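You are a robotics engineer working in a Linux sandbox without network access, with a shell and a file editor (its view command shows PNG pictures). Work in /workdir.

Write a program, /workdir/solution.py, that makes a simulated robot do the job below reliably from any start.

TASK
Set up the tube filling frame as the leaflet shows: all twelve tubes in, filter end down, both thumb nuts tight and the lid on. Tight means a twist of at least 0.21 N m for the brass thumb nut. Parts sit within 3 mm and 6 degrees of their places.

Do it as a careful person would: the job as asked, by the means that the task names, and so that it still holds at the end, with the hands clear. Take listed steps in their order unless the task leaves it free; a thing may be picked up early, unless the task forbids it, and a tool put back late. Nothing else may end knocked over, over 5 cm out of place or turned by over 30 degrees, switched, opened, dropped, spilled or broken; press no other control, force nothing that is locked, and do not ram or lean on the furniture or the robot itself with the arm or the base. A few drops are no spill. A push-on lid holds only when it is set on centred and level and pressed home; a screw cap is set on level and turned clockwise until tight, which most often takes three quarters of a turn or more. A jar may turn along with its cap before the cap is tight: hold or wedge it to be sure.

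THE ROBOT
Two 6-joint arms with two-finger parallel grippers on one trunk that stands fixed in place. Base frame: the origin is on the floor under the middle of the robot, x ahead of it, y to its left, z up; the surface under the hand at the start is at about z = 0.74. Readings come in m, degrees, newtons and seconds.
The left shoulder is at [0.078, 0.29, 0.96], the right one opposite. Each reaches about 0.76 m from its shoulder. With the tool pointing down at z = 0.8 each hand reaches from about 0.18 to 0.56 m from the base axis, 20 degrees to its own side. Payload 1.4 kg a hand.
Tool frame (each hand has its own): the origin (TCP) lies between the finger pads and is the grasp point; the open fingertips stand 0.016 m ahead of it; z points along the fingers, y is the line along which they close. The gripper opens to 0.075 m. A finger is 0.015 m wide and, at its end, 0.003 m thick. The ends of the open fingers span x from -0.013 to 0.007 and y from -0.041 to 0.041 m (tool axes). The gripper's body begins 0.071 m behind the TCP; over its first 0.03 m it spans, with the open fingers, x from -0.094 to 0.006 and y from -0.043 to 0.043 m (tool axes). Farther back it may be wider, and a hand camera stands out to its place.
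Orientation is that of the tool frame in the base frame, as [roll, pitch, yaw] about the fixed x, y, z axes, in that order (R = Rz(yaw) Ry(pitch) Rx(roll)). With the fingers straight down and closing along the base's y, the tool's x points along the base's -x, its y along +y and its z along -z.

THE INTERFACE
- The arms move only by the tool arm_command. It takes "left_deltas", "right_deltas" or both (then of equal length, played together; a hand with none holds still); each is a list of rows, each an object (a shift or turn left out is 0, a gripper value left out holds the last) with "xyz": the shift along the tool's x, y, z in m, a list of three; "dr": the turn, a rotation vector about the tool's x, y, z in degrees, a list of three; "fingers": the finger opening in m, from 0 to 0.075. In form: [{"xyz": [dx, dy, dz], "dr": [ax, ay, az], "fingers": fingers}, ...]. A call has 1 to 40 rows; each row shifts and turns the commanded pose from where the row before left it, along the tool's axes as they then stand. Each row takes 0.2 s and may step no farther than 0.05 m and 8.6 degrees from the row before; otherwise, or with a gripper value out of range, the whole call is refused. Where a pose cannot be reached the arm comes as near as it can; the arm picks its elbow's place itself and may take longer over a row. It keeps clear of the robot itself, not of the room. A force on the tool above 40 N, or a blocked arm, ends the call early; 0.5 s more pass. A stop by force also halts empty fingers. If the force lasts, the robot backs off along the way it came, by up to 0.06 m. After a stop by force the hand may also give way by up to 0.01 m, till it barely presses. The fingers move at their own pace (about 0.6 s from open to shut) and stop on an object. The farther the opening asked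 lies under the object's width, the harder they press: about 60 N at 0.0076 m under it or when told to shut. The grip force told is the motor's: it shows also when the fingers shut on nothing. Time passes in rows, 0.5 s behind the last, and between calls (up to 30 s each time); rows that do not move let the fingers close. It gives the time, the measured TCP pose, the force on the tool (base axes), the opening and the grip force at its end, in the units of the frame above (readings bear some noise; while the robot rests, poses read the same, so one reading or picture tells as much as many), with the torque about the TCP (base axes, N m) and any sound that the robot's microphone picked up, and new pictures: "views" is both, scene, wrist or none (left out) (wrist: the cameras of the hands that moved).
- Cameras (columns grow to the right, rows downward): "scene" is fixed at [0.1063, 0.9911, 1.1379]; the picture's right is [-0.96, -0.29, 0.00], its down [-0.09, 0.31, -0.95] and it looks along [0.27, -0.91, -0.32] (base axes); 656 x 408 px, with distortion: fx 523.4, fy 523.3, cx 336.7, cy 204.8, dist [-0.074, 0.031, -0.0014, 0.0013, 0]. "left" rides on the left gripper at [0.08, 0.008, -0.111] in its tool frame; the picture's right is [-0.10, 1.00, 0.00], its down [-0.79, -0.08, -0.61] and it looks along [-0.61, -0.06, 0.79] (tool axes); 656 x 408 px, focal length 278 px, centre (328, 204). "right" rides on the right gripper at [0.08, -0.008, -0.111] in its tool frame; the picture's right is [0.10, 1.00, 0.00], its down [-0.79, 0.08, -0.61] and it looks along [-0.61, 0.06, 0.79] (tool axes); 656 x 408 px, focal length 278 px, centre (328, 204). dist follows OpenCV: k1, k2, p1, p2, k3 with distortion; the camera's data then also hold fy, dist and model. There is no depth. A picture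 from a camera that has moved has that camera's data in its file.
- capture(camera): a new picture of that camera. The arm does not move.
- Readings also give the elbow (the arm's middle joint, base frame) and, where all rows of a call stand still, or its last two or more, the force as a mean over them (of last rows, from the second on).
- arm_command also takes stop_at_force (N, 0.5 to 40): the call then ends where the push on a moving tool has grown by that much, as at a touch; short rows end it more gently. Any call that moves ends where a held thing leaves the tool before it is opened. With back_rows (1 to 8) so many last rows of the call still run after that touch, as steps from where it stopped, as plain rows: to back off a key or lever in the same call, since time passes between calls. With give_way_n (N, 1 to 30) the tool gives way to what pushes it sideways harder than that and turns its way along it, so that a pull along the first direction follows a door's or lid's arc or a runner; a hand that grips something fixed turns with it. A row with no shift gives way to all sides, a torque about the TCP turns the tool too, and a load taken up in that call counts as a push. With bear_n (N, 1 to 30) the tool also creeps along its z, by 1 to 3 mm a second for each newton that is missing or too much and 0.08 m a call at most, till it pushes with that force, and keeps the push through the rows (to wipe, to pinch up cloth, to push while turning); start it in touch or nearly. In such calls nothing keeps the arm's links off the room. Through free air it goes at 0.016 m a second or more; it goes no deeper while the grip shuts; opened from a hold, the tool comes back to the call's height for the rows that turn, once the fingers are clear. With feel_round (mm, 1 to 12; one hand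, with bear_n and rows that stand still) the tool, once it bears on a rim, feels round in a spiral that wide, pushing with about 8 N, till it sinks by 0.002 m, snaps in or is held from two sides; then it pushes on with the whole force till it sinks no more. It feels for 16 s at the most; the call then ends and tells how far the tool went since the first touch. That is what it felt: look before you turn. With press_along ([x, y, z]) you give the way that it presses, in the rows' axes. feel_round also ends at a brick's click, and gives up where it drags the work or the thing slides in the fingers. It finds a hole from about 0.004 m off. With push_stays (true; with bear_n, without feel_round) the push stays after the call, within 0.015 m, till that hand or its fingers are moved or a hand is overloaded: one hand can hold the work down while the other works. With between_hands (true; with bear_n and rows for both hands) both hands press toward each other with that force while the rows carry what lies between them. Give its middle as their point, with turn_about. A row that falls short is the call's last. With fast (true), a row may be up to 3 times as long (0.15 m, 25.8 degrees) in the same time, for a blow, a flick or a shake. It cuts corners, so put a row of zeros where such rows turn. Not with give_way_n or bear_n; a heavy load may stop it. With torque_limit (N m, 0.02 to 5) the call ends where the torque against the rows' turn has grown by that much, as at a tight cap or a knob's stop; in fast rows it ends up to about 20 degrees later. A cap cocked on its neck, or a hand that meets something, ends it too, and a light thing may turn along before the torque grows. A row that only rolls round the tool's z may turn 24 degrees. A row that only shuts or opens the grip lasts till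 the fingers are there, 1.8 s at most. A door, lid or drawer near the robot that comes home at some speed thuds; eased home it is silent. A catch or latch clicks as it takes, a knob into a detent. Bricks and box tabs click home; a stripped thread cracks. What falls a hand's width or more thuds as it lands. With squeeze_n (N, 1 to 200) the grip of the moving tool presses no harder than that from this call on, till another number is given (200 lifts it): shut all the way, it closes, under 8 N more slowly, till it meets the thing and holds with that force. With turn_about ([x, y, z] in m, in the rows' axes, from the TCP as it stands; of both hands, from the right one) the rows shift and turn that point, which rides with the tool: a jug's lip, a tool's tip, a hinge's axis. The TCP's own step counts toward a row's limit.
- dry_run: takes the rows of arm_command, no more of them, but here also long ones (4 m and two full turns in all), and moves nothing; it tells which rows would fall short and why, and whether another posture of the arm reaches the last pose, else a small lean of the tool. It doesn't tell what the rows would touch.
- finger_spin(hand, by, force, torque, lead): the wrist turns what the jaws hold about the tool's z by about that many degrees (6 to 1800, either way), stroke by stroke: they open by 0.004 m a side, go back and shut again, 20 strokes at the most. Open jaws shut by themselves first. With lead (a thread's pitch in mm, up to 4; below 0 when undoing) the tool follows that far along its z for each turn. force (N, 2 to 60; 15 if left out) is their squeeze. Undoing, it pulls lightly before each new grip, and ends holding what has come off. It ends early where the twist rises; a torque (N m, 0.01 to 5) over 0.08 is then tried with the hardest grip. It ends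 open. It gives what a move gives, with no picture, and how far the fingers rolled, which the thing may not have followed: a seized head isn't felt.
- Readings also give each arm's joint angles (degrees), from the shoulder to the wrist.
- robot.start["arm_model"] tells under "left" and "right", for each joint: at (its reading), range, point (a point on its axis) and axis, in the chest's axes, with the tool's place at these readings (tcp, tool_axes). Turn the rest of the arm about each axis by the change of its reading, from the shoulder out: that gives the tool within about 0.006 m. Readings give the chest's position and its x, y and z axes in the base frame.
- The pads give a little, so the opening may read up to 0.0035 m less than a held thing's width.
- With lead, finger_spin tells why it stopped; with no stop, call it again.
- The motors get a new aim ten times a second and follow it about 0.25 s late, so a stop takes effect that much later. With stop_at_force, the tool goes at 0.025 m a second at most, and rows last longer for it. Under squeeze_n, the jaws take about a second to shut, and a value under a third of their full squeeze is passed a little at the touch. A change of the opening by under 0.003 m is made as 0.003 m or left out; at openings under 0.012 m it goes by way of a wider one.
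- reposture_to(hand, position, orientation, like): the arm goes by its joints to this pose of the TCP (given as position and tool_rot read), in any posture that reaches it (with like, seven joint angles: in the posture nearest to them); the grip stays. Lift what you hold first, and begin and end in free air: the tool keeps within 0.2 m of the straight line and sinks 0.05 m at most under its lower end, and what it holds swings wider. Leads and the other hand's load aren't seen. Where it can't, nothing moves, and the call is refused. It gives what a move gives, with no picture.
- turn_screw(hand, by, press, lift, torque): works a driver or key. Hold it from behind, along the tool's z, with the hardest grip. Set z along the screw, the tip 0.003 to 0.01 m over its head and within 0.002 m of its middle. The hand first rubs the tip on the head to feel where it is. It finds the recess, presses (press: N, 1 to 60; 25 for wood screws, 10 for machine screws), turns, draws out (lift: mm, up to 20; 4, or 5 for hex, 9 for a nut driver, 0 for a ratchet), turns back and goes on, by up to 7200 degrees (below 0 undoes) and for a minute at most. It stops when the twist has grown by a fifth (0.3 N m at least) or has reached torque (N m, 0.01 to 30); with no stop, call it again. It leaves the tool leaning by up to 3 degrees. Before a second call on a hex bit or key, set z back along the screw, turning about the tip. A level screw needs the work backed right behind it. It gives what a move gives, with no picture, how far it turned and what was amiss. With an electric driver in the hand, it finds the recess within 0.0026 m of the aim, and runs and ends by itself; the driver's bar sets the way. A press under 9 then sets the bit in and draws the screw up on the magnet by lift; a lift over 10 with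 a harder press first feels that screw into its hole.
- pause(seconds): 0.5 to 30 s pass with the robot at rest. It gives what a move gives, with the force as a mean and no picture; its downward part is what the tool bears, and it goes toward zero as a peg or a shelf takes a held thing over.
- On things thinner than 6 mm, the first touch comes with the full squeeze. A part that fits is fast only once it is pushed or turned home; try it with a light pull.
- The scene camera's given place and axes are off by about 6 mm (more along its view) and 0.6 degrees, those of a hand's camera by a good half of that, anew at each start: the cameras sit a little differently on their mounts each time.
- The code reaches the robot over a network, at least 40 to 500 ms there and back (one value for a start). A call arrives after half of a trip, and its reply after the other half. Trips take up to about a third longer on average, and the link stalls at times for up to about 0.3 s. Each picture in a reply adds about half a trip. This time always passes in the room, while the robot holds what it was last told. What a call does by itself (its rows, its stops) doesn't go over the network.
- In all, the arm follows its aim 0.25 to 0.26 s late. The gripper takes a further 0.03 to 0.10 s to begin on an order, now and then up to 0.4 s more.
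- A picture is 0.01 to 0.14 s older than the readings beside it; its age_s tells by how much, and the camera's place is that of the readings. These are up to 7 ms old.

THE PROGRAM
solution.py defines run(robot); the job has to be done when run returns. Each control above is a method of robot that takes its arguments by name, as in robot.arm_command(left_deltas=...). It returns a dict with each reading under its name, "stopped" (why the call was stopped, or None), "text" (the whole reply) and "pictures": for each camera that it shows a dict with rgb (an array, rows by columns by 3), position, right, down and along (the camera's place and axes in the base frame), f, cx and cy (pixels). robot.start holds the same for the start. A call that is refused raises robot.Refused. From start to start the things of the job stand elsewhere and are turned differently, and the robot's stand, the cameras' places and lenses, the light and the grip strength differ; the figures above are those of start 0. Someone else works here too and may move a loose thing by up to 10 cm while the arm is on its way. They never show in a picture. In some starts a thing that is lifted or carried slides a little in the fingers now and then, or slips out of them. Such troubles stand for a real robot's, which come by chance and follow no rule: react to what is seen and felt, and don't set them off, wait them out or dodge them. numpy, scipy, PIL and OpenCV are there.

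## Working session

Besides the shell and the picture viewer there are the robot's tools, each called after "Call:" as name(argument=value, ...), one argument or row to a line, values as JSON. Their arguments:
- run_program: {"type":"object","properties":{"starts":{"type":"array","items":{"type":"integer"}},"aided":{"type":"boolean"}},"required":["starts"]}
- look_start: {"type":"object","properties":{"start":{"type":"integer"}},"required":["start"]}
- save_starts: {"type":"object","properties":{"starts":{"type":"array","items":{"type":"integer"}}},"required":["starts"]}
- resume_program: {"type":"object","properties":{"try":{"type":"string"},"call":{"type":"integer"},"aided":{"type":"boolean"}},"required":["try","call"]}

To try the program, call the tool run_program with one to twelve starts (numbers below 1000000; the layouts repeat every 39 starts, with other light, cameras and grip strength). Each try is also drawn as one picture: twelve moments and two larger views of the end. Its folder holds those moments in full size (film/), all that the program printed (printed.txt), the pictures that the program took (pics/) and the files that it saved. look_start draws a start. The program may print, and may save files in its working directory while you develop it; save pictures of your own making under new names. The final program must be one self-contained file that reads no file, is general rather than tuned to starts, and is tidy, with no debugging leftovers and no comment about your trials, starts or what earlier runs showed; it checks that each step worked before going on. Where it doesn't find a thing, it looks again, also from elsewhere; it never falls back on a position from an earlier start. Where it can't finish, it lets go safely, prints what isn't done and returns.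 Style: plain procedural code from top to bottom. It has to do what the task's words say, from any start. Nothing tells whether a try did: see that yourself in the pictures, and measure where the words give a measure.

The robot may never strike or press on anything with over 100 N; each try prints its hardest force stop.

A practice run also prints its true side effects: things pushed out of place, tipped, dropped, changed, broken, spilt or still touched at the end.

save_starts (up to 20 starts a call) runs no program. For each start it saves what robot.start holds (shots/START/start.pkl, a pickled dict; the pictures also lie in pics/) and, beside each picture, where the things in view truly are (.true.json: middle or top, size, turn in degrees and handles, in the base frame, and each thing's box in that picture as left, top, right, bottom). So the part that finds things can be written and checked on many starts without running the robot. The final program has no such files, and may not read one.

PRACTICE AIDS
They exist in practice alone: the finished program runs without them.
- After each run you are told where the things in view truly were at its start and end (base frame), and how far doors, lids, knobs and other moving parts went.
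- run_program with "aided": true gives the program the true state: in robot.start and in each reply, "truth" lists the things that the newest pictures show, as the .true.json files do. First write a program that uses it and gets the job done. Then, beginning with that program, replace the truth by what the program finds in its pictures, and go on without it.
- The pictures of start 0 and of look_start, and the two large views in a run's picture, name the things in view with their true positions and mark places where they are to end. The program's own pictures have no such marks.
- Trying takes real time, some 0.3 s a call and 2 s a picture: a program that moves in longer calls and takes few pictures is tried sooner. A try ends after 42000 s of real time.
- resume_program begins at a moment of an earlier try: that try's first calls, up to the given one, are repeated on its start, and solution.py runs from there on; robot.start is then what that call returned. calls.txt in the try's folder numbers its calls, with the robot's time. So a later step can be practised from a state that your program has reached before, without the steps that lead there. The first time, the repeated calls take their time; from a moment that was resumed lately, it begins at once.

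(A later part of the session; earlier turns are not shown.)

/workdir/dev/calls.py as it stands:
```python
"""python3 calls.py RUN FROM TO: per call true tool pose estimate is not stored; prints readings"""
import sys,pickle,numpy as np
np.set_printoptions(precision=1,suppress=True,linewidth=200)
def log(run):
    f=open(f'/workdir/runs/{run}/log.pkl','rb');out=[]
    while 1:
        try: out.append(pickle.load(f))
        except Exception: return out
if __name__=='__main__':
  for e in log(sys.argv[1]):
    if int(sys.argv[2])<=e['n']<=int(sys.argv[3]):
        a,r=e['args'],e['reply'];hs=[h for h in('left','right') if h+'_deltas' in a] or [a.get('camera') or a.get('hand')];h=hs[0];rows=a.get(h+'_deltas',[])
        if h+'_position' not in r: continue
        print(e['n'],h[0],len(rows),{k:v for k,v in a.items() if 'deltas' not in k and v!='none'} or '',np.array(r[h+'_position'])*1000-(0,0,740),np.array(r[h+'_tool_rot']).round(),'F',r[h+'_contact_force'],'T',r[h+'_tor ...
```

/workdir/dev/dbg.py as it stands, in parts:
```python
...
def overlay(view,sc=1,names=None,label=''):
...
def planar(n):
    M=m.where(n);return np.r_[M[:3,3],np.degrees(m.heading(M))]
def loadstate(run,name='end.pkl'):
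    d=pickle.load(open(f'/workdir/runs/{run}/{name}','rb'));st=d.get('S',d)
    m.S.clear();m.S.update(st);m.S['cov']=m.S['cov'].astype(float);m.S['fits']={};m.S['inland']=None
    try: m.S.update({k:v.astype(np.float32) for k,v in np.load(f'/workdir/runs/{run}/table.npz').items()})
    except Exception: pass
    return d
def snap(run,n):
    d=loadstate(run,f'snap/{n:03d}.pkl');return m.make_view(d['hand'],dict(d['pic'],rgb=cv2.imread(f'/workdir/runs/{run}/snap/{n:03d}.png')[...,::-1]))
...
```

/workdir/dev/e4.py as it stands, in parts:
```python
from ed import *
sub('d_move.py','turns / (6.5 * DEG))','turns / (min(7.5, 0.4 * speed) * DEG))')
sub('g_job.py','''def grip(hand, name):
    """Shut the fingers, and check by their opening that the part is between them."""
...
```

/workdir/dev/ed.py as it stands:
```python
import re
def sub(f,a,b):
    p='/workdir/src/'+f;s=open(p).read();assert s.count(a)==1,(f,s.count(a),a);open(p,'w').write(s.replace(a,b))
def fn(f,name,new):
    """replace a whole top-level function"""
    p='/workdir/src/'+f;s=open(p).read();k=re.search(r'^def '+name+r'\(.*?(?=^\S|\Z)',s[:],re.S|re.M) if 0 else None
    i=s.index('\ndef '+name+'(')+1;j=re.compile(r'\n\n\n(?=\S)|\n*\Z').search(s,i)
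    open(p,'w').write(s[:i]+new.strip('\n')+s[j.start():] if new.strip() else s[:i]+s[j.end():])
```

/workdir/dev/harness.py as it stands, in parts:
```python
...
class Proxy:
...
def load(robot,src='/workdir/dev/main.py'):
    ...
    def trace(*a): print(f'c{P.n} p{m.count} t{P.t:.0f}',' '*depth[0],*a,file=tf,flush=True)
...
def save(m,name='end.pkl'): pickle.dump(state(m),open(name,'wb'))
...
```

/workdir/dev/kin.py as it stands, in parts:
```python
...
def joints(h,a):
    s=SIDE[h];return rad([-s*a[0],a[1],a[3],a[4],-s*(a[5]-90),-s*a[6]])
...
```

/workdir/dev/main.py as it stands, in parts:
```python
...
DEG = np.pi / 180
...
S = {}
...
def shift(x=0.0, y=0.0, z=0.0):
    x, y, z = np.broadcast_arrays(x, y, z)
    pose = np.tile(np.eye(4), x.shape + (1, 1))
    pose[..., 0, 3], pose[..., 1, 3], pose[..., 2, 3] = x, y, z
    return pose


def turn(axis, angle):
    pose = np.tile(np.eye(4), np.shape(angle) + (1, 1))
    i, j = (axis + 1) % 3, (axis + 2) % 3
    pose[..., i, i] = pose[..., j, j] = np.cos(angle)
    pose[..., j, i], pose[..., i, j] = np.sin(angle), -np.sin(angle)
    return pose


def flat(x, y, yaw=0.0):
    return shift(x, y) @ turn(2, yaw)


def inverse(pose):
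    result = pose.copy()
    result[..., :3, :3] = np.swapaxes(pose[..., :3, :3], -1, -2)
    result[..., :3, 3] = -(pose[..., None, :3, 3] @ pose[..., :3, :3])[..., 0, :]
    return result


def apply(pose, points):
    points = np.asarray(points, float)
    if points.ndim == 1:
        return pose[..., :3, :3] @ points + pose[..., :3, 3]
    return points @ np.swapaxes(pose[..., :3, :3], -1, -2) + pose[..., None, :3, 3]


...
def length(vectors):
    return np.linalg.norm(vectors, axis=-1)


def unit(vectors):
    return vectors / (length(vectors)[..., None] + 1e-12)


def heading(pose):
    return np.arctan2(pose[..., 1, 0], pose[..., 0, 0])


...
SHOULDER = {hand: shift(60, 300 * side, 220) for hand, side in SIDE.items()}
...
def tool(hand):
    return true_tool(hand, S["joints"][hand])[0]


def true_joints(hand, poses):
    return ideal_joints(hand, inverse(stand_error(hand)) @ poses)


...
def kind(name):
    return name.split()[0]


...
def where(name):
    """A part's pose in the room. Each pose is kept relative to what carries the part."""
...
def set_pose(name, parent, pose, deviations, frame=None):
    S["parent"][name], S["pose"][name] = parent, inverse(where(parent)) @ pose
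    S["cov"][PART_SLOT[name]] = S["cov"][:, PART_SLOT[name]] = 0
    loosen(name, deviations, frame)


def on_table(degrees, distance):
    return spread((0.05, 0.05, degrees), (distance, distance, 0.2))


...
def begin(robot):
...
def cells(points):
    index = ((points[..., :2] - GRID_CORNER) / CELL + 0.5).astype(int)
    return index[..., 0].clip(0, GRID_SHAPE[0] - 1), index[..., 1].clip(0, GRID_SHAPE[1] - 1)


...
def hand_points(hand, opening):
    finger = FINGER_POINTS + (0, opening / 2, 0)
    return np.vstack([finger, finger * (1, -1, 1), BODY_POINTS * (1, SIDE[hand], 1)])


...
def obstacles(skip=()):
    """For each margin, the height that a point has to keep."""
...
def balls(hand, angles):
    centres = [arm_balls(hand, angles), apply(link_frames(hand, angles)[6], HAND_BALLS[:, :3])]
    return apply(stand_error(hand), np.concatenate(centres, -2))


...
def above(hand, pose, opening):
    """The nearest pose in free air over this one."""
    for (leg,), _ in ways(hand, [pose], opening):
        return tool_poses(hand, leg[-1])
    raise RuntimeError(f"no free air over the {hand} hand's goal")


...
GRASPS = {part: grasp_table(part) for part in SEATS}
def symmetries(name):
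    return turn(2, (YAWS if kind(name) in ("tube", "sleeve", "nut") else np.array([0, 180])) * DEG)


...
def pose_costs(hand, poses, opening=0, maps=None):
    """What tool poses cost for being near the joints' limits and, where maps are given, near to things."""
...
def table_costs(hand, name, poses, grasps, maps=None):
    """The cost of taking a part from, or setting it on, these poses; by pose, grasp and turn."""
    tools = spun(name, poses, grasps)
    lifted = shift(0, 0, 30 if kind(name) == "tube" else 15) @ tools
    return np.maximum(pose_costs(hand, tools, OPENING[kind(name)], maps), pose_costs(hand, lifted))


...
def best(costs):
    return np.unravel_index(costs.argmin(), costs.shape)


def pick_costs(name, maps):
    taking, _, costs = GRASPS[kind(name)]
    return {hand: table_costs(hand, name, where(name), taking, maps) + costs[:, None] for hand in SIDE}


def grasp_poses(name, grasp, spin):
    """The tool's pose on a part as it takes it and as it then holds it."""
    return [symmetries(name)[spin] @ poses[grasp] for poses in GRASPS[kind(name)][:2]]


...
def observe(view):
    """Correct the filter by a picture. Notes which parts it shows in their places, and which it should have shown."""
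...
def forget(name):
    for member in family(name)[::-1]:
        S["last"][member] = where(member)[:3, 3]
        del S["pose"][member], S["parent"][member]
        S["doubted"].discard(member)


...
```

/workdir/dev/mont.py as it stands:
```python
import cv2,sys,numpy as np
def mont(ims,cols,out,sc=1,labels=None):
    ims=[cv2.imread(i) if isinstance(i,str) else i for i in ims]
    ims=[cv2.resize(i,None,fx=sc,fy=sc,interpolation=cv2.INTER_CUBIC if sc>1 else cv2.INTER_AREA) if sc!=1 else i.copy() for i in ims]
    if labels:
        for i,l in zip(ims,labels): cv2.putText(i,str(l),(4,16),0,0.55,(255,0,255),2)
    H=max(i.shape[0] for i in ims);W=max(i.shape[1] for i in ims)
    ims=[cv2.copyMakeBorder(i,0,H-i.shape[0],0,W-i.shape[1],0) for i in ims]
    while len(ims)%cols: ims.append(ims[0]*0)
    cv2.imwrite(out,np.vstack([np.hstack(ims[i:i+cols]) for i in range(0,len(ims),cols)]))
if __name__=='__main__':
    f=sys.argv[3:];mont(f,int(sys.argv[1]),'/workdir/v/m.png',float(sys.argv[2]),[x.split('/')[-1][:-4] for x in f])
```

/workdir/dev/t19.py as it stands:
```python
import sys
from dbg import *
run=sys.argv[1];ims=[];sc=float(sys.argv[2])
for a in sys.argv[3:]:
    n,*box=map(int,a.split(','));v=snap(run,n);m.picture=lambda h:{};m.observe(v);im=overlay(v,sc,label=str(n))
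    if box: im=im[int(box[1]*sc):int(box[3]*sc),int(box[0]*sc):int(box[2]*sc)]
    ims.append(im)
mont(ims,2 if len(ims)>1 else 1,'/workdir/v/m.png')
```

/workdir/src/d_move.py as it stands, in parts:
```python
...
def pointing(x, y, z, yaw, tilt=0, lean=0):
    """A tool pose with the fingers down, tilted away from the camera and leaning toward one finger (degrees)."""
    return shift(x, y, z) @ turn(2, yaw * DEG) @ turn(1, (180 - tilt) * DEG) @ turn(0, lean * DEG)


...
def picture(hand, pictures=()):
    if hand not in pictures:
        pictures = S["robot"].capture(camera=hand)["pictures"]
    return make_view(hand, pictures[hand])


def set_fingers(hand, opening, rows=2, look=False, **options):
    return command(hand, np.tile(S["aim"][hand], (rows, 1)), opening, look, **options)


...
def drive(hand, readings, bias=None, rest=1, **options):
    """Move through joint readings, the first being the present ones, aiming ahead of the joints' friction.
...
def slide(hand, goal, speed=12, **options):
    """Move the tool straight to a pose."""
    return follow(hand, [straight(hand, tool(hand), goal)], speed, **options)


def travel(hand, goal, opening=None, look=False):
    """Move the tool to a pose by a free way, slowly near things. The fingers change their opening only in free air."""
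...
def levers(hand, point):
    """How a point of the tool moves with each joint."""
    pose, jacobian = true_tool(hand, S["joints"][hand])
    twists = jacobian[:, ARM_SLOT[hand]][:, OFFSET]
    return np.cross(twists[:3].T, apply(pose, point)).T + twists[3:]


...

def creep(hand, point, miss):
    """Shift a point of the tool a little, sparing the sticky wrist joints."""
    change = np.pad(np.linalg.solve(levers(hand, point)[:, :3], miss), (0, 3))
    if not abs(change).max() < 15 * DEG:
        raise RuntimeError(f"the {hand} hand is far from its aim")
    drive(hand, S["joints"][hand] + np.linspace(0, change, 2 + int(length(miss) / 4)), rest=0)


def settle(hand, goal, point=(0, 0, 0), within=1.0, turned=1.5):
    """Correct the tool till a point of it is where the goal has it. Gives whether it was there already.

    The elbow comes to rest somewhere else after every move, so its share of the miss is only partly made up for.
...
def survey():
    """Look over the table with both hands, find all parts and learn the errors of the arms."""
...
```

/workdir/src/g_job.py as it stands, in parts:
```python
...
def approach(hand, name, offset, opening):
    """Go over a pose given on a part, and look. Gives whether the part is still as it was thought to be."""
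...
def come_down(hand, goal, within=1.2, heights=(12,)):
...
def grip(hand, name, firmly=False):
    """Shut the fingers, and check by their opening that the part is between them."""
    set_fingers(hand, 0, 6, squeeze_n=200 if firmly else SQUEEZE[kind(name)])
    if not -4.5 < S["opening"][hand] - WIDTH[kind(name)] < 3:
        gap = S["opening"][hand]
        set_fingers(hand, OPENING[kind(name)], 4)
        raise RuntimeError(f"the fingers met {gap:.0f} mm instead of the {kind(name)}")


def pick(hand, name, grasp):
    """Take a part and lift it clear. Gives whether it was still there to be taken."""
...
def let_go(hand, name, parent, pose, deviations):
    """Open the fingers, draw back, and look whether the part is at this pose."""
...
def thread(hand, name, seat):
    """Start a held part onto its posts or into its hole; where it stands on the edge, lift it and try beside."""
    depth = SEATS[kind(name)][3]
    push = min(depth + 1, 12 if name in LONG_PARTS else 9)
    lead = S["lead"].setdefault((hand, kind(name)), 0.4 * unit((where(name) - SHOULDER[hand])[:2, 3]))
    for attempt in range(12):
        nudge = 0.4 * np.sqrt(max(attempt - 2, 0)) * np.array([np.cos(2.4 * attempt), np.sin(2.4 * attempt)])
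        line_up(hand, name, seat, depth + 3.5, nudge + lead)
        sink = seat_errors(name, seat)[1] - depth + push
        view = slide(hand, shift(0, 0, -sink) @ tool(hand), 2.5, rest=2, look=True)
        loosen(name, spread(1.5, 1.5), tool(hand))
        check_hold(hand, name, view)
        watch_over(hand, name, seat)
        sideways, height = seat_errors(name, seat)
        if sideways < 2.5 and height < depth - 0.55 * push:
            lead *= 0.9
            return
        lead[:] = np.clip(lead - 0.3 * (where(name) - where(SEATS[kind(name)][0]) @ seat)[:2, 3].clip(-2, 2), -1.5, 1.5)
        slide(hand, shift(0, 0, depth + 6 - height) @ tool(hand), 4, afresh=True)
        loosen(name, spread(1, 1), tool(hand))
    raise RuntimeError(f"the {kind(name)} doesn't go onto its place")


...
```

```bash
cd /workdir/dev; python3 calls.py 037_start199 20 34; echo; python3 calls.py 037_start220 176 191; echo; python3 calls.py 037_start228 485 492;  python3 t19.py 037_start228 1 184 186; python3 - <<'E'
from dbg import *
a=cv2.imread('/workdir/v/m.png');ims=[a[:,:656],a[:,656:]]
for r,n in (('199',18),('220',49)):
    v=snap('037_start'+r,n);m.picture=lambda h:{};m.observe(v);ims.append(overlay(v,1,label=f'{r} {n}'))
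mont(ims,2,'/workdir/v/m.png')
E
```

```text
20 l 7 {'views': 'wrist'} [438.1  90.4 112.2] [-172.   45.  148.] F [-0.4, 0.8, 2.0] T [0.03, 0.09, 0.0] o0.0 34.0 
21 l 5  [510.8  80.4 160.9] [-178.   45.  142.] F [-4.5, 1.3, -1.2] T [-0.02, -0.06, 0.1] o0.0 34.0 
22 l 17  [722.6 118.3 202.5] [-168.   58.  175.] F [-3.4, 0.4, -0.8] T [-0.04, 0.02, -0.05] o32.0 0.1 
23 l 18  [742.9 114.1  81.6] [-169.   57.  175.] F [5.8, -0.3, -1.3] T [-0.02, 0.1, -0.01] o32.0 0.1 
24 l 1  [749.3 113.8  91.6] [-168.   59.  176.] F [3.1, -0.3, -0.4] T [-0.09, -0.02, -0.03] o32.0 0.1 
25 l 2  [740.9 114.   79.3] [-169.   57.  175.] F [10.9, -2.8, -3.3] T [-0.02, 0.06, 0.0] o32.0 0.1 
26 l 2  [748.8 113.3  92.4] [-168.   59.  175.] F [-9.8, 2.6, 1.5] T [-0.08, -0.06, 0.02] o32.0 0.0 
27 l 2  [739.8 114.5  76.9] [-169.   57.  175.] F [11.8, -3.1, -2.0] T [-0.03, 0.09, -0.02] o32.0 0.1 
28 l 2  [748.9 113.9  91. ] [-168.   59.  175.] F [-11.1, 2.8, 2.7] T [-0.06, -0.07, -0.04] o32.0 0.0 
29 l 8  [742.6 113.7  70.2] [-169.   57.  175.] F [-4.9, 1.2, 1.2] T [0.01, -0.03, -0.04] o32.0 0.0 
30 l 6 {'squeeze_n': 200} [743.  112.9  70.4] [-168.   57.  175.] F [6.7, -0.8, 3.2] T [0.12, 0.1, -0.05] o7.8 58.8 
31 l 6  [743.4 114.1  90.4] [-168.   57.  175.] F [-17.6, 4.2, -12.4] T [-0.08, -0.4, -0.06] o7.8 59.2 
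32 l 6  [744.3 120.7  72.5] [-168.   58.  174.] F [-10.2, 2.7, -2.7] T [-0.15, -0.17, -0.14] o7.8 59.5 stopped in row 5 (left hand): the force 
33 l 4  [744.4 120.7  73.5] [-169.   58.  174.] F [-4.4, 0.8, 0.0] T [-0.02, -0.06, -0.04] o32.0 0.1 
34 l 10  [723.  128.1 209.7] [-169.   58.  174.] F [9.5, -3.2, -0.2] T [-0.01, -0.09, -0.02] o32.0 0.0 

176 l 28 {'views': 'wrist'} [514.3 602.2 109.1] [-180.   20. -157.] F [-2.2, -1.6, 0.6] T [0.0, -0.03, -0.07] o74.9 0.1 
177 l 10  [509.2 598.7  48.7] [-180.   19. -157.] F [1.2, 1.1, 12.9] T [0.38, 0.3, 0.03] o74.5 0.1 
178 l 2  [513.  601.9  46.9] [ 180.   20. -156.] F [-0.4, 0.1, 18.0] T [0.49, 0.46, 0.15] o74.5 0.0 
179 l 2  [513.1 601.5  45.4] [ 179.   19. -157.] F [-6.9, -5.7, 20.9] T [0.64, 0.37, 0.21] o74.5 0.0 
180 l 5  [512.1 601.9  45.5] [ 180.   20. -157.] F [-1.4, -4.2, 23.8] T [0.75, 0.57, 0.31] o74.5 0.2 
181 l 1  [512.4 600.9  43.6] [ 179.   20. -157.] F [-7.8, -6.5, 29.4] T [0.88, 0.54, 0.33] o74.5 0.1 
182 l 1  [512.9 599.8  43.2] [ 179.   19. -157.] F [-8.1, -7.0, 28.9] T [0.9, 0.5, 0.35] o74.5 0.1 
183 l 7  [512.  601.8  46.3] [ 179.   20. -157.] F [-2.7, -4.4, 13.9] T [0.37, 0.27, 0.07] o74.5 0.1 stopped in row 6 (left hand): the force 
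184 l 7  [508.5 599.6  97.8] [ 179.   19. -157.] F [-1.3, -1.6, -2.5] T [0.07, -0.03, 0.03] o74.9 0.0 
185 r 2  [213.4 -14.6 237.8] [-179.   24. -103.] F [-0.8, -0.6, 0.8] T [0.01, -0.01, -0.01] o0.0 44.4 
186 l 7 {'views': 'wrist'} [512.5 599.1 102.2] [-179.   19. -157.] F [-2.6, -2.7, -1.1] T [0.0, 0.04, 0.03] o74.9 0.0 
187 l 8 {'views': 'wrist'} [518.1 651.3 109.1] [-179.   29. -158.] F [-2.2, -1.1, -0.6] T [-0.01, 0.05, 0.02] o74.9 0.1 
188 l 12  [520.4 649.1  44.3] [-179.   30. -158.] F [-0.5, -0.2, 1.9] T [-0.07, 0.04, 0.01] o74.9 0.0 
189 l 1  [521.9 651.5  47.2] [-179.   30. -158.] F [-5.4, -3.7, 0.9] T [-0.05, -0.03, 0.02] o74.9 0.0 
190 l 1  [518.6 648.6  41.9] [-179.   29. -158.] F [5.3, 4.3, -1.4] T [-0.07, -0.03, 0.04] o74.9 0.1 
191 l 1  [523.5 653.9  49.4] [-180.   30. -158.] F [-4.4, -4.5, 0.2] T [0.0, -0.04, 0.02] o74.9 0.2 

485 r 8 {'views': 'wrist'} [317.4  52.1 201.5] [ 176.   41. -135.] F [-0.8, 0.0, -2.6] T [0.02, 0.0, -0.04] o40.0 0.1 
486 r 17 {'views': 'wrist'} [ 681.1 -288.5  112.7] [176.  45. 146.] F [-0.4, 0.2, 0.5] T [0.01, 0.0, 0.04] o75.1 0.1 
487 r 10  [ 681.3 -284.2   37.5] [175.  44. 145.] F [-2.7, 0.7, 2.0] T [-0.07, 0.08, -0.01] o75.1 0.1 
488 r 7  [ 682.6 -286.8   24.7] [177.  45. 146.] F [-4.2, -0.3, 3.9] T [0.01, 0.08, -0.01] o75.1 0.1 
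489 r 1  [ 682.8 -286.9   23.7] [177.  45. 146.] F [-7.7, -1.1, 4.4] T [-0.02, 0.12, -0.03] o75.1 0.1 
490 r 6 {'squeeze_n': 200} [ 686.2 -293.    27.4] [177.  47. 145.] F [-1.4, -1.5, 4.1] T [0.05, 0.1, -0.1] o2.6 60.5 
491 r 4  [ 690.5 -282.    27.5] [174.  47. 145.] F [-0.4, 1.2, 3.5] T [-0.04, 0.07, 0.01] o74.8 0.1 
492 l 2  [302.6 234.3 354.8] [179.  45. 153.] F [0.7, -0.2, 1.0] T [0.0, 0.05, 0.02] o0.0 27.5 
```

View /workdir/v/m.png

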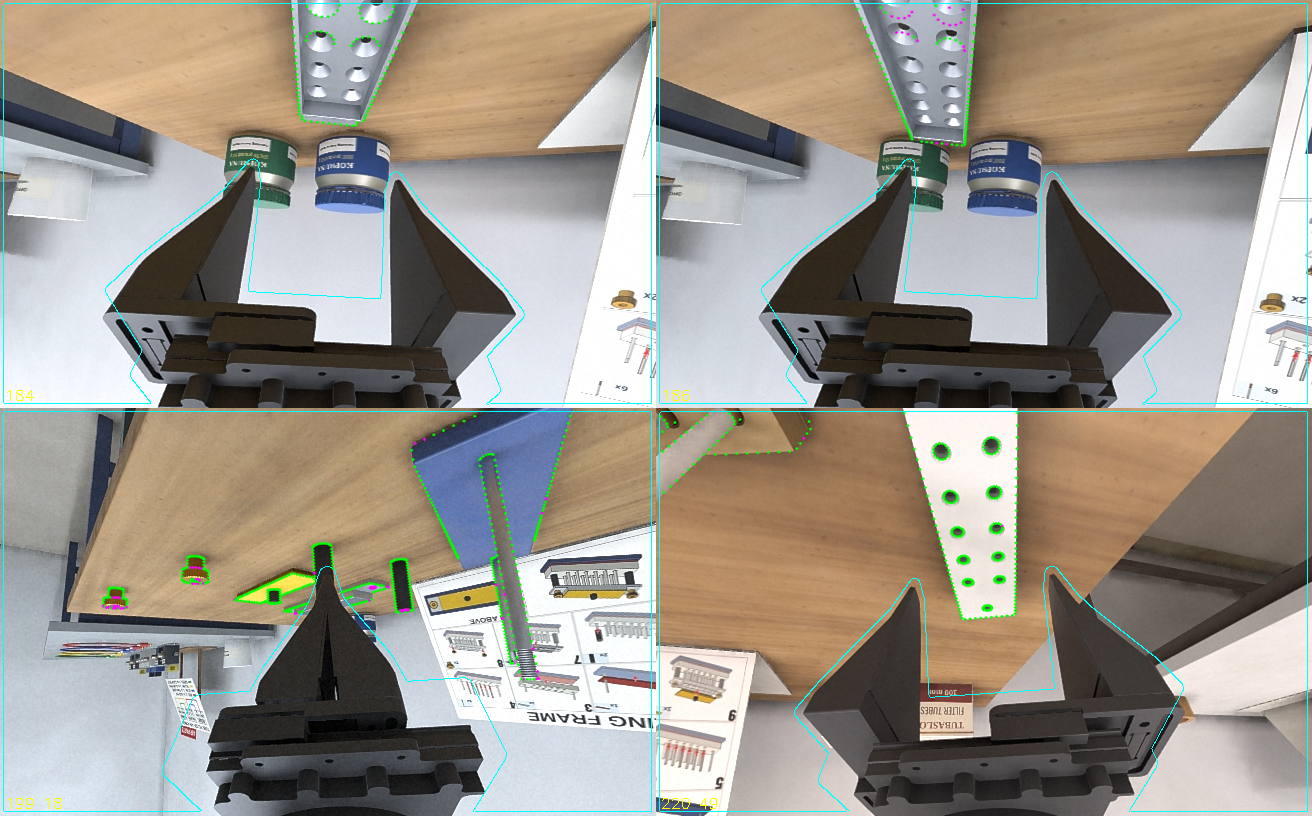

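```bash
cd /workdir/dev; cat > /tmp/e1.py <<'E'
from ed import *
fn('d_move.py','creep','''
def creep(hand, point, miss):
    """Shift a point of the tool a little in free air, sparing the sticky wrist joints."""
    if S["reply"][hand + "_contact_force"][2] > 10:
        raise RuntimeError(f"the {hand} hand has met something")
    arm = levers(hand, point)[:, :3]
    change = np.pad(np.linalg.solve(arm.T @ arm + 25 ** 2 * np.eye(3), arm.T @ miss), (0, 3))
    if abs(change).max() > 15 * DEG:
        raise RuntimeError(f"the {hand} hand is far from its aim")
    drive(hand, S["joints"][hand] + np.linspace(0, change, 2 + int(length(miss) / 4)), rest=0)
''')
sub('g_job.py','''WIDTH[kind(name)] < 3:''','''WIDTH[kind(name)] < 3 + 12 * abs(tool(hand)[2, 1]):''')
sub('g_job.py','if sideways < 2.5 and','if sideways < 3.5 and')
E
PYTHONPATH=. python3 /tmp/e1.py; python3 -c "import build"
cat > x_pinch.py <<'E'
import harness,numpy as np,traceback
def run(robot):
    m,P=harness.load(robot);m.begin(P);m.survey();m.S['surveyed']=1;S=m.S;DEG=m.DEG
    def holds(hand,c,r=7,z=20):
        away=m.unit((c-m.SHOULDER[hand])[:2,3]);yaw=np.arctan2(away[1],away[0])/DEG
        return away,m.pointing(*-r*away,z,yaw,70)@m.turn(2,np.array([90,-90])*DEG)@m.shift(-1,0,-16)
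    def pinch(hand,name,dist,r,z,sq,lift):
        c=m.shift(*m.where(name)[:3,3]);away,H=holds(hand,c,r,z)
        cost=m.pose_costs(hand,m.shift(*-np.outer(away,(0,25,max(dist,0)+25)))[:,None]@c@H,26,m.obstacles([name])).max(0);hold=H[cost.argmin()]
        m.trace('PINCH',round(m.length((c-m.SHOULDER[hand])[:2,3])),dist,r,z,sq,lift,cost)
        m.approach(hand,name,m.inverse(m.where(name))@m.shift(*-25*away)@c@hold,26)
        goal=lambda:m.shift(*m.where(name)[:3,3])@hold
        m.come_down(hand,m.shift(*-15*away)@goal());m.observe(m.picture(hand))
        m.slide(hand,goal(),3,rest=2);m.settle(hand,goal(),(1,0,16),1.2)
        def tell(t): R=S['reply'];d=m.apply(m.tool(hand),(1,0,16))-m.where(name)[:3,3];m.trace(' ',t,f"r {d[:2]@away:.1f} z {d[2]:.1f} tilt {np.degrees(np.arccos(-m.tool(hand)[2,2])):.0f} open {S['opening'][hand]:.1f} grip {R[hand+'_finger_force']}",R[hand+'_contact_force'])
        m.observe(m.picture(hand));tell('at');t0=m.tool(hand)
        m.set_fingers(hand,0,6,look=True,squeeze_n=sq);tell('shut')
        try:
            m.slide(hand,m.shift(0,0,lift)@t0,3);tell('lift')
            m.slide(hand,m.shift(*-dist*away,lift)@t0,5,look=True);tell('moved')
            m.slide(hand,m.shift(*-dist*away,2)@t0,3);tell('down')
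        except RuntimeError as e: tell('LOST')
        m.set_fingers(hand,26,4)
        m.set_pose(name,None,m.shift(*(m.tool(hand)-t0)[:2,3])@m.where(name),m.on_table(2,4))
        v=m.observe(m.slide(hand,m.shift(*-25*away,2)@m.tool(hand),6,look=True,rest=2))
        m.travel(hand,m.above(hand,m.tool(hand),26));m.trace('RESULT',name in v['shown']);return name in v['shown']
    out=[]
    try:
      for name in m.NUTS:
        maps=m.obstacles([name]);best=(99,);tk,hd,_=m.GRASPS['nut']
        for hand in m.SIDE:
            pc=m.pick_costs(name,m.obstacles())[hand][-1]
            if pc.min()>=20: continue
            for a in range(-60,61,3):
                c=m.shift(*(m.SHOULDER[hand][:2,3]+680*np.array([np.cos(a*DEG),np.sin(a*DEG)])));away,H=holds(hand,c)
                if S['inland'][m.cells(c[:3,3]+(*45*away,0))]<25: continue
                t=m.table_costs(hand,name,c,tk[-1:],maps)[0]
                k=t.min()+m.pose_costs(hand,m.shift(*-np.outer(away,(-40,0,40)))[:,None]@c@H,26,maps).max(0).min()
                if k<best[0]: best=(k,hand,c@m.symmetries(name)[t.argmin()],pc.argmin())
        if best[0]>=20: out.append('nospot');continue
        _,hand,spot,spin=best
        if not m.pick(hand,name,m.grasp_poses(name,-1,spin)): continue
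        m.observe(m.travel(hand,m.above(hand,spot@hd[-1],28),look=True));m.come_down(hand,m.shift(0,0,-1)@spot@hd[-1],1.5);p=m.where(name);m.let_go(hand,name,None,m.flat(p[0,3],p[1,3],m.heading(p)),m.on_table(2,2))
        for dist,r,z,sq,lift in ((-40,7,20,20,8),(40,7,20,20,8),(-40,6,20,20,3),(40,6,20,200,8),(40,8,20,20,8)):
            ok=pinch(hand,name,dist,r,z,sq,lift);out.append(ok)
            if not ok: break
        if not ok: m.forget(name)
        else: break
    except Exception: print(traceback.format_exc()[-300:])
    harness.save(m);print(out)
E
cat > ../solution.py <<'E'
import sys;sys.path.insert(0,'/workdir/dev')
from x_pinch import run
E
```

```text
(no output)
```

Call:
run_program(
  starts=[224,226,221,230],
)

```text
start 224: the program ran to its end; ended at 67 s after 17 calls; force stops 0; side effects: none; picture: runs/038_start224/film.png
truly, at the start (base frame, m): filling frame base middle [0.407, -0.212, 0.816], turned 87.0 degrees; red rubber pad middle [0.632, 0.096, 0.744], turned 90.0 degrees; white tube block middle [0.481, 0.572, 0.755], turned 25.0 degrees; cork-tipped tube middle [0.399, 0.354, 0.796], turned -87.0 degrees; cork-tipped tube middle [0.401, 0.322, 0.796], turned -87.0 degrees; cork-tipped tube middle [0.403, 0.29, 0.796], turned -87.0 degrees; cork-tipped tube middle [0.405, 0.258, 0.796], turned -87.0 degrees; cork-tipped tube middle [0.406, 0.227, 0.796], turned -87.0 degrees; cork-tipped tube middle [0.408, 0.195, 0.796], turned -87.0 degrees; cork-tipped tube middle [0.363, 0.352, 0.796], turned -87.0 degrees; cork-tipped tube middle [0.365, 0.32, 0.796], turned -87.0 degrees; cork-tipped tube middle [0.367, 0.288, 0.796], turned -87.0 degrees; cork-tipped tube middle [0.369, 0.256, 0.796],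 turned -87.0 degrees; cork-tipped tube middle [0.371, 0.224, 0.796], turned -87.0 degrees; cork-tipped tube middle [0.372, 0.193, 0.796], turned -87.0 degrees; black sleeve middle [0.538, 0.164, 0.775], turned 177.0 degrees
truly, at the end (base frame, m): filling frame base middle [0.407, -0.212, 0.816], turned 87.0 degrees; red rubber pad middle [0.632, 0.096, 0.744], turned 90.0 degrees; white tube block middle [0.481, 0.572, 0.755], turned 25.0 degrees; cork-tipped tube middle [0.399, 0.354, 0.796], turned -87.0 degrees; cork-tipped tube middle [0.401, 0.322, 0.796], turned -87.0 degrees; cork-tipped tube middle [0.403, 0.29, 0.796], turned -87.0 degrees; cork-tipped tube middle [0.405, 0.258, 0.796], turned -87.0 degrees; cork-tipped tube middle [0.406, 0.227, 0.796], turned -87.0 degrees; cork-tipped tube middle [0.408, 0.195, 0.796], turned -87.0 degrees; cork-tipped tube middle [0.363, 0.352, 0.796], turned -87.0 degrees; cork-tipped tube middle [0.365, 0.32, 0.796], turned -87.0 degrees; cork-tipped tube middle [0.367, 0.288, 0.796], turned -87.0 degrees; cork-tipped tube middle [0.369, 0.256, 0.796], turned -87.0 degrees; cork-tipped tube middle [0.371, 0.224, 0.796], turned -87.0 degrees; cork-tipped tube middle [0.372, 0.193, 0.796], turned -87.0 degrees; black sleeve middle [0.538, 0.164, 0.775], turned 177.0 degrees
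['nospot', 'nospot']

start 226: the program ran to its end; ended at 69 s after 17 calls; force stops 0; side effects: none; picture: runs/038_start226/film.png
truly, at the start (base frame, m): filling frame base middle [0.588, 0.0, 0.816], turned 164.0 degrees; red rubber pad middle [0.758, 0.234, 0.744], turned -91.0 degrees; white tube block middle [0.639, 0.272, 0.755], turned -93.0 degrees; cork-tipped tube middle [0.549, 0.306, 0.796], turned -93.0 degrees; cork-tipped tube middle [0.548, 0.274, 0.796], turned -93.0 degrees; cork-tipped tube middle [0.546, 0.242, 0.796], turned -93.0 degrees; cork-tipped tube middle [0.545, 0.21, 0.796], turned -93.0 degrees; cork-tipped tube middle [0.543, 0.178, 0.796], turned -93.0 degrees; cork-tipped tube middle [0.542, 0.146, 0.796], turned -93.0 degrees; cork-tipped tube middle [0.513, 0.307, 0.796], turned -93.0 degrees; cork-tipped tube middle [0.512, 0.275, 0.796], turned -93.0 degrees; cork-tipped tube middle [0.51, 0.243, 0.796], turned -93.0 degrees; cork-tipped tube middle [0.509, 0.211, 0.796], turned -93.0 degrees; cork-tipped tube middle [0.507, 0.179, 0.796], turned -93.0 degrees; cork-tipped tube middle [0.506, 0.147, 0.796], turned -93.0 degrees; black sleeve middle [0.695, -0.293, 0.775], turned 73.0 degrees
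truly, at the end (base frame, m): filling frame base middle [0.588, 0.0, 0.816], turned 164.0 degrees; red rubber pad middle [0.758, 0.234, 0.744], turned -91.0 degrees; white tube block middle [0.639, 0.272, 0.755], turned -93.0 degrees; cork-tipped tube middle [0.549, 0.306, 0.796], turned -93.0 degrees; cork-tipped tube middle [0.548, 0.274, 0.796], turned -93.0 degrees; cork-tipped tube middle [0.546, 0.242, 0.796], turned -93.0 degrees; cork-tipped tube middle [0.545, 0.21, 0.796], turned -93.0 degrees; cork-tipped tube middle [0.543, 0.178, 0.796], turned -93.0 degrees; cork-tipped tube middle [0.542, 0.146, 0.796], turned -93.0 degrees; cork-tipped tube middle [0.513, 0.307, 0.796], turned -93.0 degrees; cork-tipped tube middle [0.512, 0.275, 0.796], turned -93.0 degrees; cork-tipped tube middle [0.51, 0.243, 0.796], turned -93.0 degrees; cork-tipped tube middle [0.509, 0.211, 0.796], turned -93.0 degrees; cork-tipped tube middle [0.507, 0.179, 0.796], turned -93.0 degrees; cork-tipped tube middle [0.506, 0.147, 0.796], turned -93.0 degrees; black sleeve middle [0.695, -0.293, 0.775], turned 73.0 degrees
['nospot', 'nospot']

start 221: the program ran to its end; ended at 66 s after 17 calls; force stops 0; side effects: none; picture: runs/038_start221/film.png
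truly, at the start (base frame, m): filling frame base middle [0.587, 0.237, 0.816], turned 171.0 degrees; red rubber pad middle [0.725, 0.497, 0.744], turned 62.0 degrees; white tube block middle [0.549, 0.469, 0.755], turned -92.0 degrees; cork-tipped tube middle [0.471, 0.521, 0.796], turned -93.0 degrees; cork-tipped tube middle [0.469, 0.489, 0.796], turned -93.0 degrees; cork-tipped tube middle [0.468, 0.457, 0.796], turned -93.0 degrees; cork-tipped tube middle [0.466, 0.425, 0.796], turned -93.0 degrees; cork-tipped tube middle [0.464, 0.393, 0.796], turned -93.0 degrees; cork-tipped tube middle [0.463, 0.361, 0.796], turned -93.0 degrees; cork-tipped tube middle [0.435, 0.522, 0.796], turned -93.0 degrees; cork-tipped tube middle [0.433, 0.491, 0.796], turned -93.0 degrees; cork-tipped tube middle [0.432, 0.459, 0.796], turned -93.0 degrees; cork-tipped tube middle [0.43, 0.427, 0.796], turned -93.0 degrees; cork-tipped tube middle [0.428, 0.395, 0.796], turned -93.0 degrees; cork-tipped tube middle [0.427, 0.363, 0.796], turned -93.0 degrees; black sleeve middle [0.579, 0.117, 0.775], turned 46.0 degrees
truly, at the end (base frame, m): filling frame base middle [0.587, 0.237, 0.816], turned 171.0 degrees; red rubber pad middle [0.725, 0.497, 0.744], turned 62.0 degrees; white tube block middle [0.549, 0.469, 0.755], turned -92.0 degrees; cork-tipped tube middle [0.471, 0.521, 0.796], turned -93.0 degrees; cork-tipped tube middle [0.469, 0.489, 0.796], turned -93.0 degrees; cork-tipped tube middle [0.468, 0.457, 0.796], turned -93.0 degrees; cork-tipped tube middle [0.463, 0.361, 0.796], turned -93.0 degrees; cork-tipped tube middle [0.435, 0.522, 0.796], turned -93.0 degrees; cork-tipped tube middle [0.433, 0.491, 0.796], turned -93.0 degrees; cork-tipped tube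 middle [0.432, 0.459, 0.796], turned -93.0 degrees; cork-tipped tube middle [0.427, 0.363, 0.796], turned -93.0 degrees; black sleeve middle [0.579, 0.117, 0.775], turned 46.0 degrees; black sleeve middle [0.38, -0.114, 0.775], turned 123.0 degrees; funnel tray middle [0.639, -0.066, 0.752], turned 92.0 degrees; yellow lid middle [0.496, -0.18, 0.755], turned -92.0 degrees; brass thumb nut middle [0.491, -0.313, 0.754], turned -162.0 degrees
['nospot', 'nospot']

start 230: the program ran to its end; ended at 62 s after 17 calls; force stops 0; side effects: none; picture: runs/038_start230/film.png
truly, at the start (base frame, m): filling frame base middle [0.495, 0.112, 0.816], turned -75.0 degrees; red rubber pad middle [0.763, 0.419, 0.744], turned 93.0 degrees; white tube block middle [0.512, 0.455, 0.755], turned -84.0 degrees; cork-tipped tube middle [0.43, 0.462, 0.796], turned -95.0 degrees; cork-tipped tube middle [0.428, 0.43, 0.796], turned -95.0 degrees; cork-tipped tube middle [0.425, 0.398, 0.796], turned -95.0 degrees; cork-tipped tube middle [0.422, 0.366, 0.796], turned -95.0 degrees; cork-tipped tube middle [0.419, 0.334, 0.796], turned -95.0 degrees; cork-tipped tube middle [0.416, 0.302, 0.796], turned -95.0 degrees; cork-tipped tube middle [0.395, 0.465, 0.796], turned -95.0 degrees; cork-tipped tube middle [0.392, 0.433, 0.796], turned -95.0 degrees; cork-tipped tube middle [0.389, 0.401, 0.796], turned -95.0 degrees; cork-tipped tube middle [0.386, 0.369, 0.796], turned -95.0 degrees; cork-tipped tube middle [0.383, 0.337, 0.796], turned -95.0 degrees; cork-tipped tube middle [0.381, 0.306, 0.796], turned -95.0 degrees; black sleeve middle [0.589, -0.138, 0.775], turned 61.0 degrees
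truly, at the end (base frame, m): filling frame base middle [0.495, 0.112, 0.816], turned -75.0 degrees; red rubber pad middle [0.763, 0.419, 0.744], turned 93.0 degrees; white tube block middle [0.512, 0.455, 0.755], turned -84.0 degrees; cork-tipped tube middle [0.43, 0.462, 0.796], turned -95.0 degrees; cork-tipped tube middle [0.428, 0.43, 0.796], turned -95.0 degrees; cork-tipped tube middle [0.425, 0.398, 0.796], turned -95.0 degrees; cork-tipped tube middle [0.422, 0.366, 0.796], turned -95.0 degrees; cork-tipped tube middle [0.419, 0.334, 0.796], turned -95.0 degrees; cork-tipped tube middle [0.416, 0.302, 0.796], turned -95.0 degrees; cork-tipped tube middle [0.395, 0.465, 0.796], turned -95.0 degrees; cork-tipped tube middle [0.392, 0.433, 0.796], turned -95.0 degrees; cork-tipped tube middle [0.389, 0.401, 0.796], turned -95.0 degrees; cork-tipped tube middle [0.386, 0.369, 0.796], turned -95.0 degrees; cork-tipped tube middle [0.383, 0.337, 0.796], turned -95.0 degrees; cork-tipped tube middle [0.381, 0.306, 0.796], turned -95.0 degrees; black sleeve middle [0.589, -0.138, 0.775], turned 61.0 degrees
['nospot', 'nospot']
```

```bash
cd /workdir/dev; python3 - <<'E'
from dbg import *
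loadstate('038_start221');DEG=m.DEG;hand='right';maps=m.obstacles(['nut 1']);print(planar('nut 1'),planar('nut 2'))
for a in (-20,-10):
  for tilt in (66,68,70):
    c=m.shift(*(m.SHOULDER[hand][:2,3]+700*np.array([np.cos(a*DEG),np.sin(a*DEG)])));away=m.unit((c-m.SHOULDER[hand])[:2,3])
    H=c@m.pointing(*-7*away,20,a,tilt)@m.turn(2,np.array([90,-90])*DEG)@m.shift(-1,0,-16);A=m.true_joints(hand,H)
    p=m.hand_points(hand,26);z=m.apply(H[0],p)[:,2];print(a,tilt,np.degrees(A[0]),m.pose_costs(hand,H,26,maps),z.min(),p[z.argmin()],m.balls(hand,A)[0,:11,2].min(),m.table_costs(hand,'nut 1',c@m.shift(*-20*away),m.GRASPS['nut'][0][-1:],maps).min())
print([m.pick_costs(n,m.obstacles())[hand].min(1) for n in m.NUTS])
E
```

```text
[ 499.68 -318.71   -0.02 -107.68] [522.53 -32.85   0.03 112.7 ]
-20 66 [-25.16  74.03  73.5  -32.44  -4.48  87.37] [22.24 22.24] 6.844945409946547 [ -5.  -14.4  16. ] 94.14809003271836 21.72036212140105
-20 68 [-25.19  74.82  74.2  -35.94  -4.6   87.52] [22.24 22.24] 6.64855249423826 [ -5.  -14.4  16. ] 88.29078197972078 21.72036212140105
-20 70 [-25.22  75.73  74.69 -39.33  -4.71  87.67] [22.24 22.24] 4.391403244036276 [-14.4 -45.  -62. ] 82.35027212826941 21.72036212140105
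-10 66 [-15.05  74.09  73.57 -32.51  -4.46  87.58] [22.09  1.14] 6.844945409946547 [ -5.  -14.4  16. ] 94.14809003271853 0.08832611467192425
-10 68 [-15.08  74.88  74.28 -36.01  -4.57  87.72] [22.22  1.29] 6.64855249423826 [ -5.  -14.4  16. ] 88.29078197972082 0.08832611467192425
-10 70 [-15.11  75.79  74.76 -39.4   -4.67  87.88] [22.24 22.24] 4.391403244036276 [-14.4 -45.  -62. ] 82.35027212826942 0.08832611467192425
[array([1.37, 1.06, 1.42, 1.75, 2.2 , 2.56, 2.91]), array([ 2.38, 20.89,  1.43,  1.82,  2.23,  2.6 ,  2.95])]
```

```bash
cd /workdir/dev; sed -i 's/z,yaw,70)/z,yaw,69)/' x_pinch.py; python3 - <<'E'
from dbg import *
for run in ('224','226','221','230'):
  loadstate('038_start'+run);DEG=m.DEG;S=m.S
  def holds(hand,c,r=7,z=20):
        away=m.unit((c-m.SHOULDER[hand])[:2,3]);yaw=np.arctan2(away[1],away[0])/DEG
        return away,m.pointing(*-r*away,z,yaw,69)@m.turn(2,np.array([90,-90])*DEG)@m.shift(-1,0,-16)
  for name in m.NUTS:
        maps=m.obstacles([name]);best=(99,);tk,hd,_=m.GRASPS['nut']
        for hand in m.SIDE:
            pc=m.pick_costs(name,m.obstacles())[hand][-1]
            if pc.min()>=20: continue
            for a in range(-60,61,3):
                c=m.shift(*(m.SHOULDER[hand][:2,3]+680*np.array([np.cos(a*DEG),np.sin(a*DEG)])));away,H=holds(hand,c)
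                if S['inland'][m.cells(c[:3,3]+(*45*away,0))]<25: continue
                t=m.table_costs(hand,name,c,tk[-1:],maps)[0]
                k=t.min()+m.pose_costs(hand,m.shift(*-np.outer(away,(-40,0,40)))[:,None]@c@H,26,maps).max(0).min()
                if k<best[0]: best=(k,hand,a)
        print(run,name,best)
E
```

```text
224 nut 1 (np.float64(1.843776839546898), 'left', 15)
224 nut 2 (np.float64(1.843776839546898), 'left', 15)
226 nut 1 (np.float64(1.8433515113714942), 'right', -15)
226 nut 2 (np.float64(1.8433515113714942), 'right', -15)
221 nut 1 (np.float64(1.843750856340605), 'right', 0)
221 nut 2 (np.float64(1.843750856340605), 'right', 0)
230 nut 1 (np.float64(1.843915027308855), 'right', 0)
230 nut 2 (np.float64(1.843915027308855), 'right', 0)
```

Call:
run_program(
  starts=[224,226,221],
)

```text
start 224: the program ran to its end; ended at 224 s after 74 calls; force stops 0; side effects: hw knob is still touched; picture: runs/039_start224/film.png
truly, at the start (base frame, m): filling frame base middle [0.407, -0.212, 0.816], turned 87.0 degrees; red rubber pad middle [0.632, 0.096, 0.744], turned 90.0 degrees; white tube block middle [0.481, 0.572, 0.755], turned 25.0 degrees; cork-tipped tube middle [0.399, 0.354, 0.796], turned -87.0 degrees; cork-tipped tube middle [0.401, 0.322, 0.796], turned -87.0 degrees; cork-tipped tube middle [0.403, 0.29, 0.796], turned -87.0 degrees; cork-tipped tube middle [0.405, 0.258, 0.796], turned -87.0 degrees; cork-tipped tube middle [0.406, 0.227, 0.796], turned -87.0 degrees; cork-tipped tube middle [0.408, 0.195, 0.796], turned -87.0 degrees; cork-tipped tube middle [0.363, 0.352, 0.796], turned -87.0 degrees; cork-tipped tube middle [0.365, 0.32, 0.796], turned -87.0 degrees; cork-tipped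 tube middle [0.367, 0.288, 0.796], turned -87.0 degrees; cork-tipped tube middle [0.369, 0.256, 0.796], turned -87.0 degrees; cork-tipped tube middle [0.371, 0.224, 0.796], turned -87.0 degrees; cork-tipped tube middle [0.372, 0.193, 0.796], turned -87.0 degrees; black sleeve middle [0.538, 0.164, 0.775], turned 177.0 degrees
truly, at the end (base frame, m): filling frame base middle [0.407, -0.212, 0.816], turned 87.0 degrees; red rubber pad middle [0.632, 0.096, 0.744], turned 90.0 degrees; white tube block middle [0.481, 0.572, 0.755], turned 25.0 degrees; cork-tipped tube middle [0.399, 0.354, 0.796], turned -87.0 degrees; cork-tipped tube middle [0.401, 0.322, 0.796], turned -87.0 degrees; cork-tipped tube middle [0.403, 0.29, 0.796], turned -87.0 degrees; cork-tipped tube middle [0.405, 0.258, 0.796], turned -87.0 degrees; cork-tipped tube middle [0.406, 0.227, 0.796], turned -87.0 degrees; cork-tipped tube middle [0.408, 0.195, 0.796], turned -87.0 degrees; cork-tipped tube middle [0.363, 0.352, 0.796], turned -87.0 degrees; cork-tipped tube middle [0.365, 0.32, 0.796], turned -87.0 degrees; cork-tipped tube middle [0.367, 0.288, 0.796], turned -87.0 degrees; cork-tipped tube middle [0.369, 0.256, 0.796], turned -87.0 degrees; cork-tipped tube middle [0.371, 0.224, 0.796], turned -87.0 degrees; cork-tipped tube middle [0.372, 0.193, 0.796], turned -87.0 degrees; black sleeve middle [0.538, 0.164, 0.775], turned 177.0 degrees
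* miss - 0.35 * scatter * (scatter @ weighted))
    ~~~~~^^^^^^^^^^^^^^^^^^^^^^^^^^^^^^^^^^^^^^^^^^^^^^^^^^^^^^^^^^^^^^^^^
  File "/workdir/runs/039_start224/main_used.py", line 1174, in creep
    raise RuntimeError(f"the {hand} hand has met something")
RuntimeError: the left hand has met something

[True, False]

start 226: the program ran to its end; ended at 278 s after 106 calls; force stops 0; side effects: none; picture: runs/039_start226/film.png
truly, at the start (base frame, m): filling frame base middle [0.588, 0.0, 0.816], turned 164.0 degrees; red rubber pad middle [0.758, 0.234, 0.744], turned -91.0 degrees; white tube block middle [0.639, 0.272, 0.755], turned -93.0 degrees; cork-tipped tube middle [0.549, 0.306, 0.796], turned -93.0 degrees; cork-tipped tube middle [0.548, 0.274, 0.796], turned -93.0 degrees; cork-tipped tube middle [0.546, 0.242, 0.796], turned -93.0 degrees; cork-tipped tube middle [0.545, 0.21, 0.796], turned -93.0 degrees; cork-tipped tube middle [0.543, 0.178, 0.796], turned -93.0 degrees; cork-tipped tube middle [0.542, 0.146, 0.796], turned -93.0 degrees; cork-tipped tube middle [0.513, 0.307, 0.796], turned -93.0 degrees; cork-tipped tube middle [0.512, 0.275, 0.796], turned -93.0 degrees; cork-tipped tube middle [0.51, 0.243, 0.796], turned -93.0 degrees; cork-tipped tube middle [0.509, 0.211, 0.796], turned -93.0 degrees; cork-tipped tube middle [0.507, 0.179, 0.796], turned -93.0 degrees; cork-tipped tube middle [0.506, 0.147, 0.796], turned -93.0 degrees; black sleeve middle [0.695, -0.293, 0.775], turned 73.0 degrees
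truly, at the end (base frame, m): filling frame base middle [0.588, 0.0, 0.816], turned 164.0 degrees; white tube block middle [0.639, 0.272, 0.755], turned -93.0 degrees; cork-tipped tube middle [0.542, 0.146, 0.796], turned -93.0 degrees; cork-tipped tube middle [0.509, 0.211, 0.796], turned -93.0 degrees; cork-tipped tube middle [0.507, 0.179, 0.796], turned -93.0 degrees; cork-tipped tube middle [0.506, 0.147, 0.796], turned -93.0 degrees; black sleeve middle [0.695, -0.293, 0.775], turned 73.0 degrees; black sleeve middle [0.52, -0.262, 0.775], turned 157.0 degrees; funnel tray middle [0.696, -0.392, 0.752], turned 180.0 degrees; yellow lid middle [0.615, -0.181, 0.755], turned 3.0 degrees; brass thumb nut middle [0.704, -0.48, 0.754], turned 79.0 degrees; brass thumb nut middle [0.535, -0.342, 0.754], turned -95.0 degrees; lid middle [1.0, -0.57, 0.819], turned -105.0 degrees; tobacco tin middle [1.0, -0.57, 0.781], turned -105.0 degrees; lid middle [1.03, -0.45, 0.819], turned -80.0 degrees; tobacco tin middle [1.03, -0.45, 0.781], turned -80.0 degrees
[True, True, True, True, True]

start 221: the program ran to its end; ended at 98 s after 24 calls; force stops 0; side effects: none; picture: runs/039_start221/film.png
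truly, at the start (base frame, m): filling frame base middle [0.587, 0.237, 0.816], turned 171.0 degrees; red rubber pad middle [0.725, 0.497, 0.744], turned 62.0 degrees; white tube block middle [0.549, 0.469, 0.755], turned -92.0 degrees; cork-tipped tube middle [0.471, 0.521, 0.796], turned -93.0 degrees; cork-tipped tube middle [0.469, 0.489, 0.796], turned -93.0 degrees; cork-tipped tube middle [0.468, 0.457, 0.796], turned -93.0 degrees; cork-tipped tube middle [0.466, 0.425, 0.796], turned -93.0 degrees; cork-tipped tube middle [0.464, 0.393, 0.796], turned -93.0 degrees; cork-tipped tube middle [0.463, 0.361, 0.796], turned -93.0 degrees; cork-tipped tube middle [0.435, 0.522, 0.796], turned -93.0 degrees; cork-tipped tube middle [0.433, 0.491, 0.796], turned -93.0 degrees; cork-tipped tube middle [0.432, 0.459, 0.796], turned -93.0 degrees; cork-tipped tube middle [0.43, 0.427, 0.796], turned -93.0 degrees; cork-tipped tube middle [0.428, 0.395, 0.796], turned -93.0 degrees; cork-tipped tube middle [0.427, 0.363, 0.796], turned -93.0 degrees; black sleeve middle [0.579, 0.117, 0.775], turned 46.0 degrees
truly, at the end (base frame, m): filling frame base middle [0.587, 0.237, 0.816], turned 171.0 degrees; red rubber pad middle [0.725, 0.497, 0.744], turned 62.0 degrees; white tube block middle [0.549, 0.469, 0.755], turned -92.0 degrees; cork-tipped tube middle [0.471, 0.521, 0.796], turned -93.0 degrees; cork-tipped tube middle [0.469, 0.489, 0.796], turned -93.0 degrees; cork-tipped tube middle [0.435, 0.522, 0.796], turned -93.0 degrees; cork-tipped tube middle [0.433, 0.491, 0.796], turned -93.0 degrees; cork-tipped tube middle [0.432, 0.459, 0.796], turned -93.0 degrees; cork-tipped tube middle [0.427, 0.363, 0.796], turned -93.0 degrees; black sleeve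 middle [0.579, 0.117, 0.775], turned 46.0 degrees; black sleeve middle [0.38, -0.114, 0.775], turned 123.0 degrees; funnel tray middle [0.639, -0.066, 0.752], turned 92.0 degrees; yellow lid middle [0.496, -0.18, 0.755], turned -92.0 degrees; brass thumb nut middle [0.491, -0.313, 0.754], turned -162.0 degrees; brass thumb nut middle [0.509, -0.028, 0.754], turned 13.0 degrees; wooden tube rack middle [0.449, 0.442, 0.755], turned -93.0 degrees
and, np.array(aims + aims[-1:] * rest), **options)
  File "/workdir/runs/039_start221/main_used.py", line 1076, in command
    raise RuntimeError(reply["stopped"] or "out of reach")
RuntimeError: stopped in row 5 (right hand): the held thing left the tool; the commanded pose is now the measured one

[]
```

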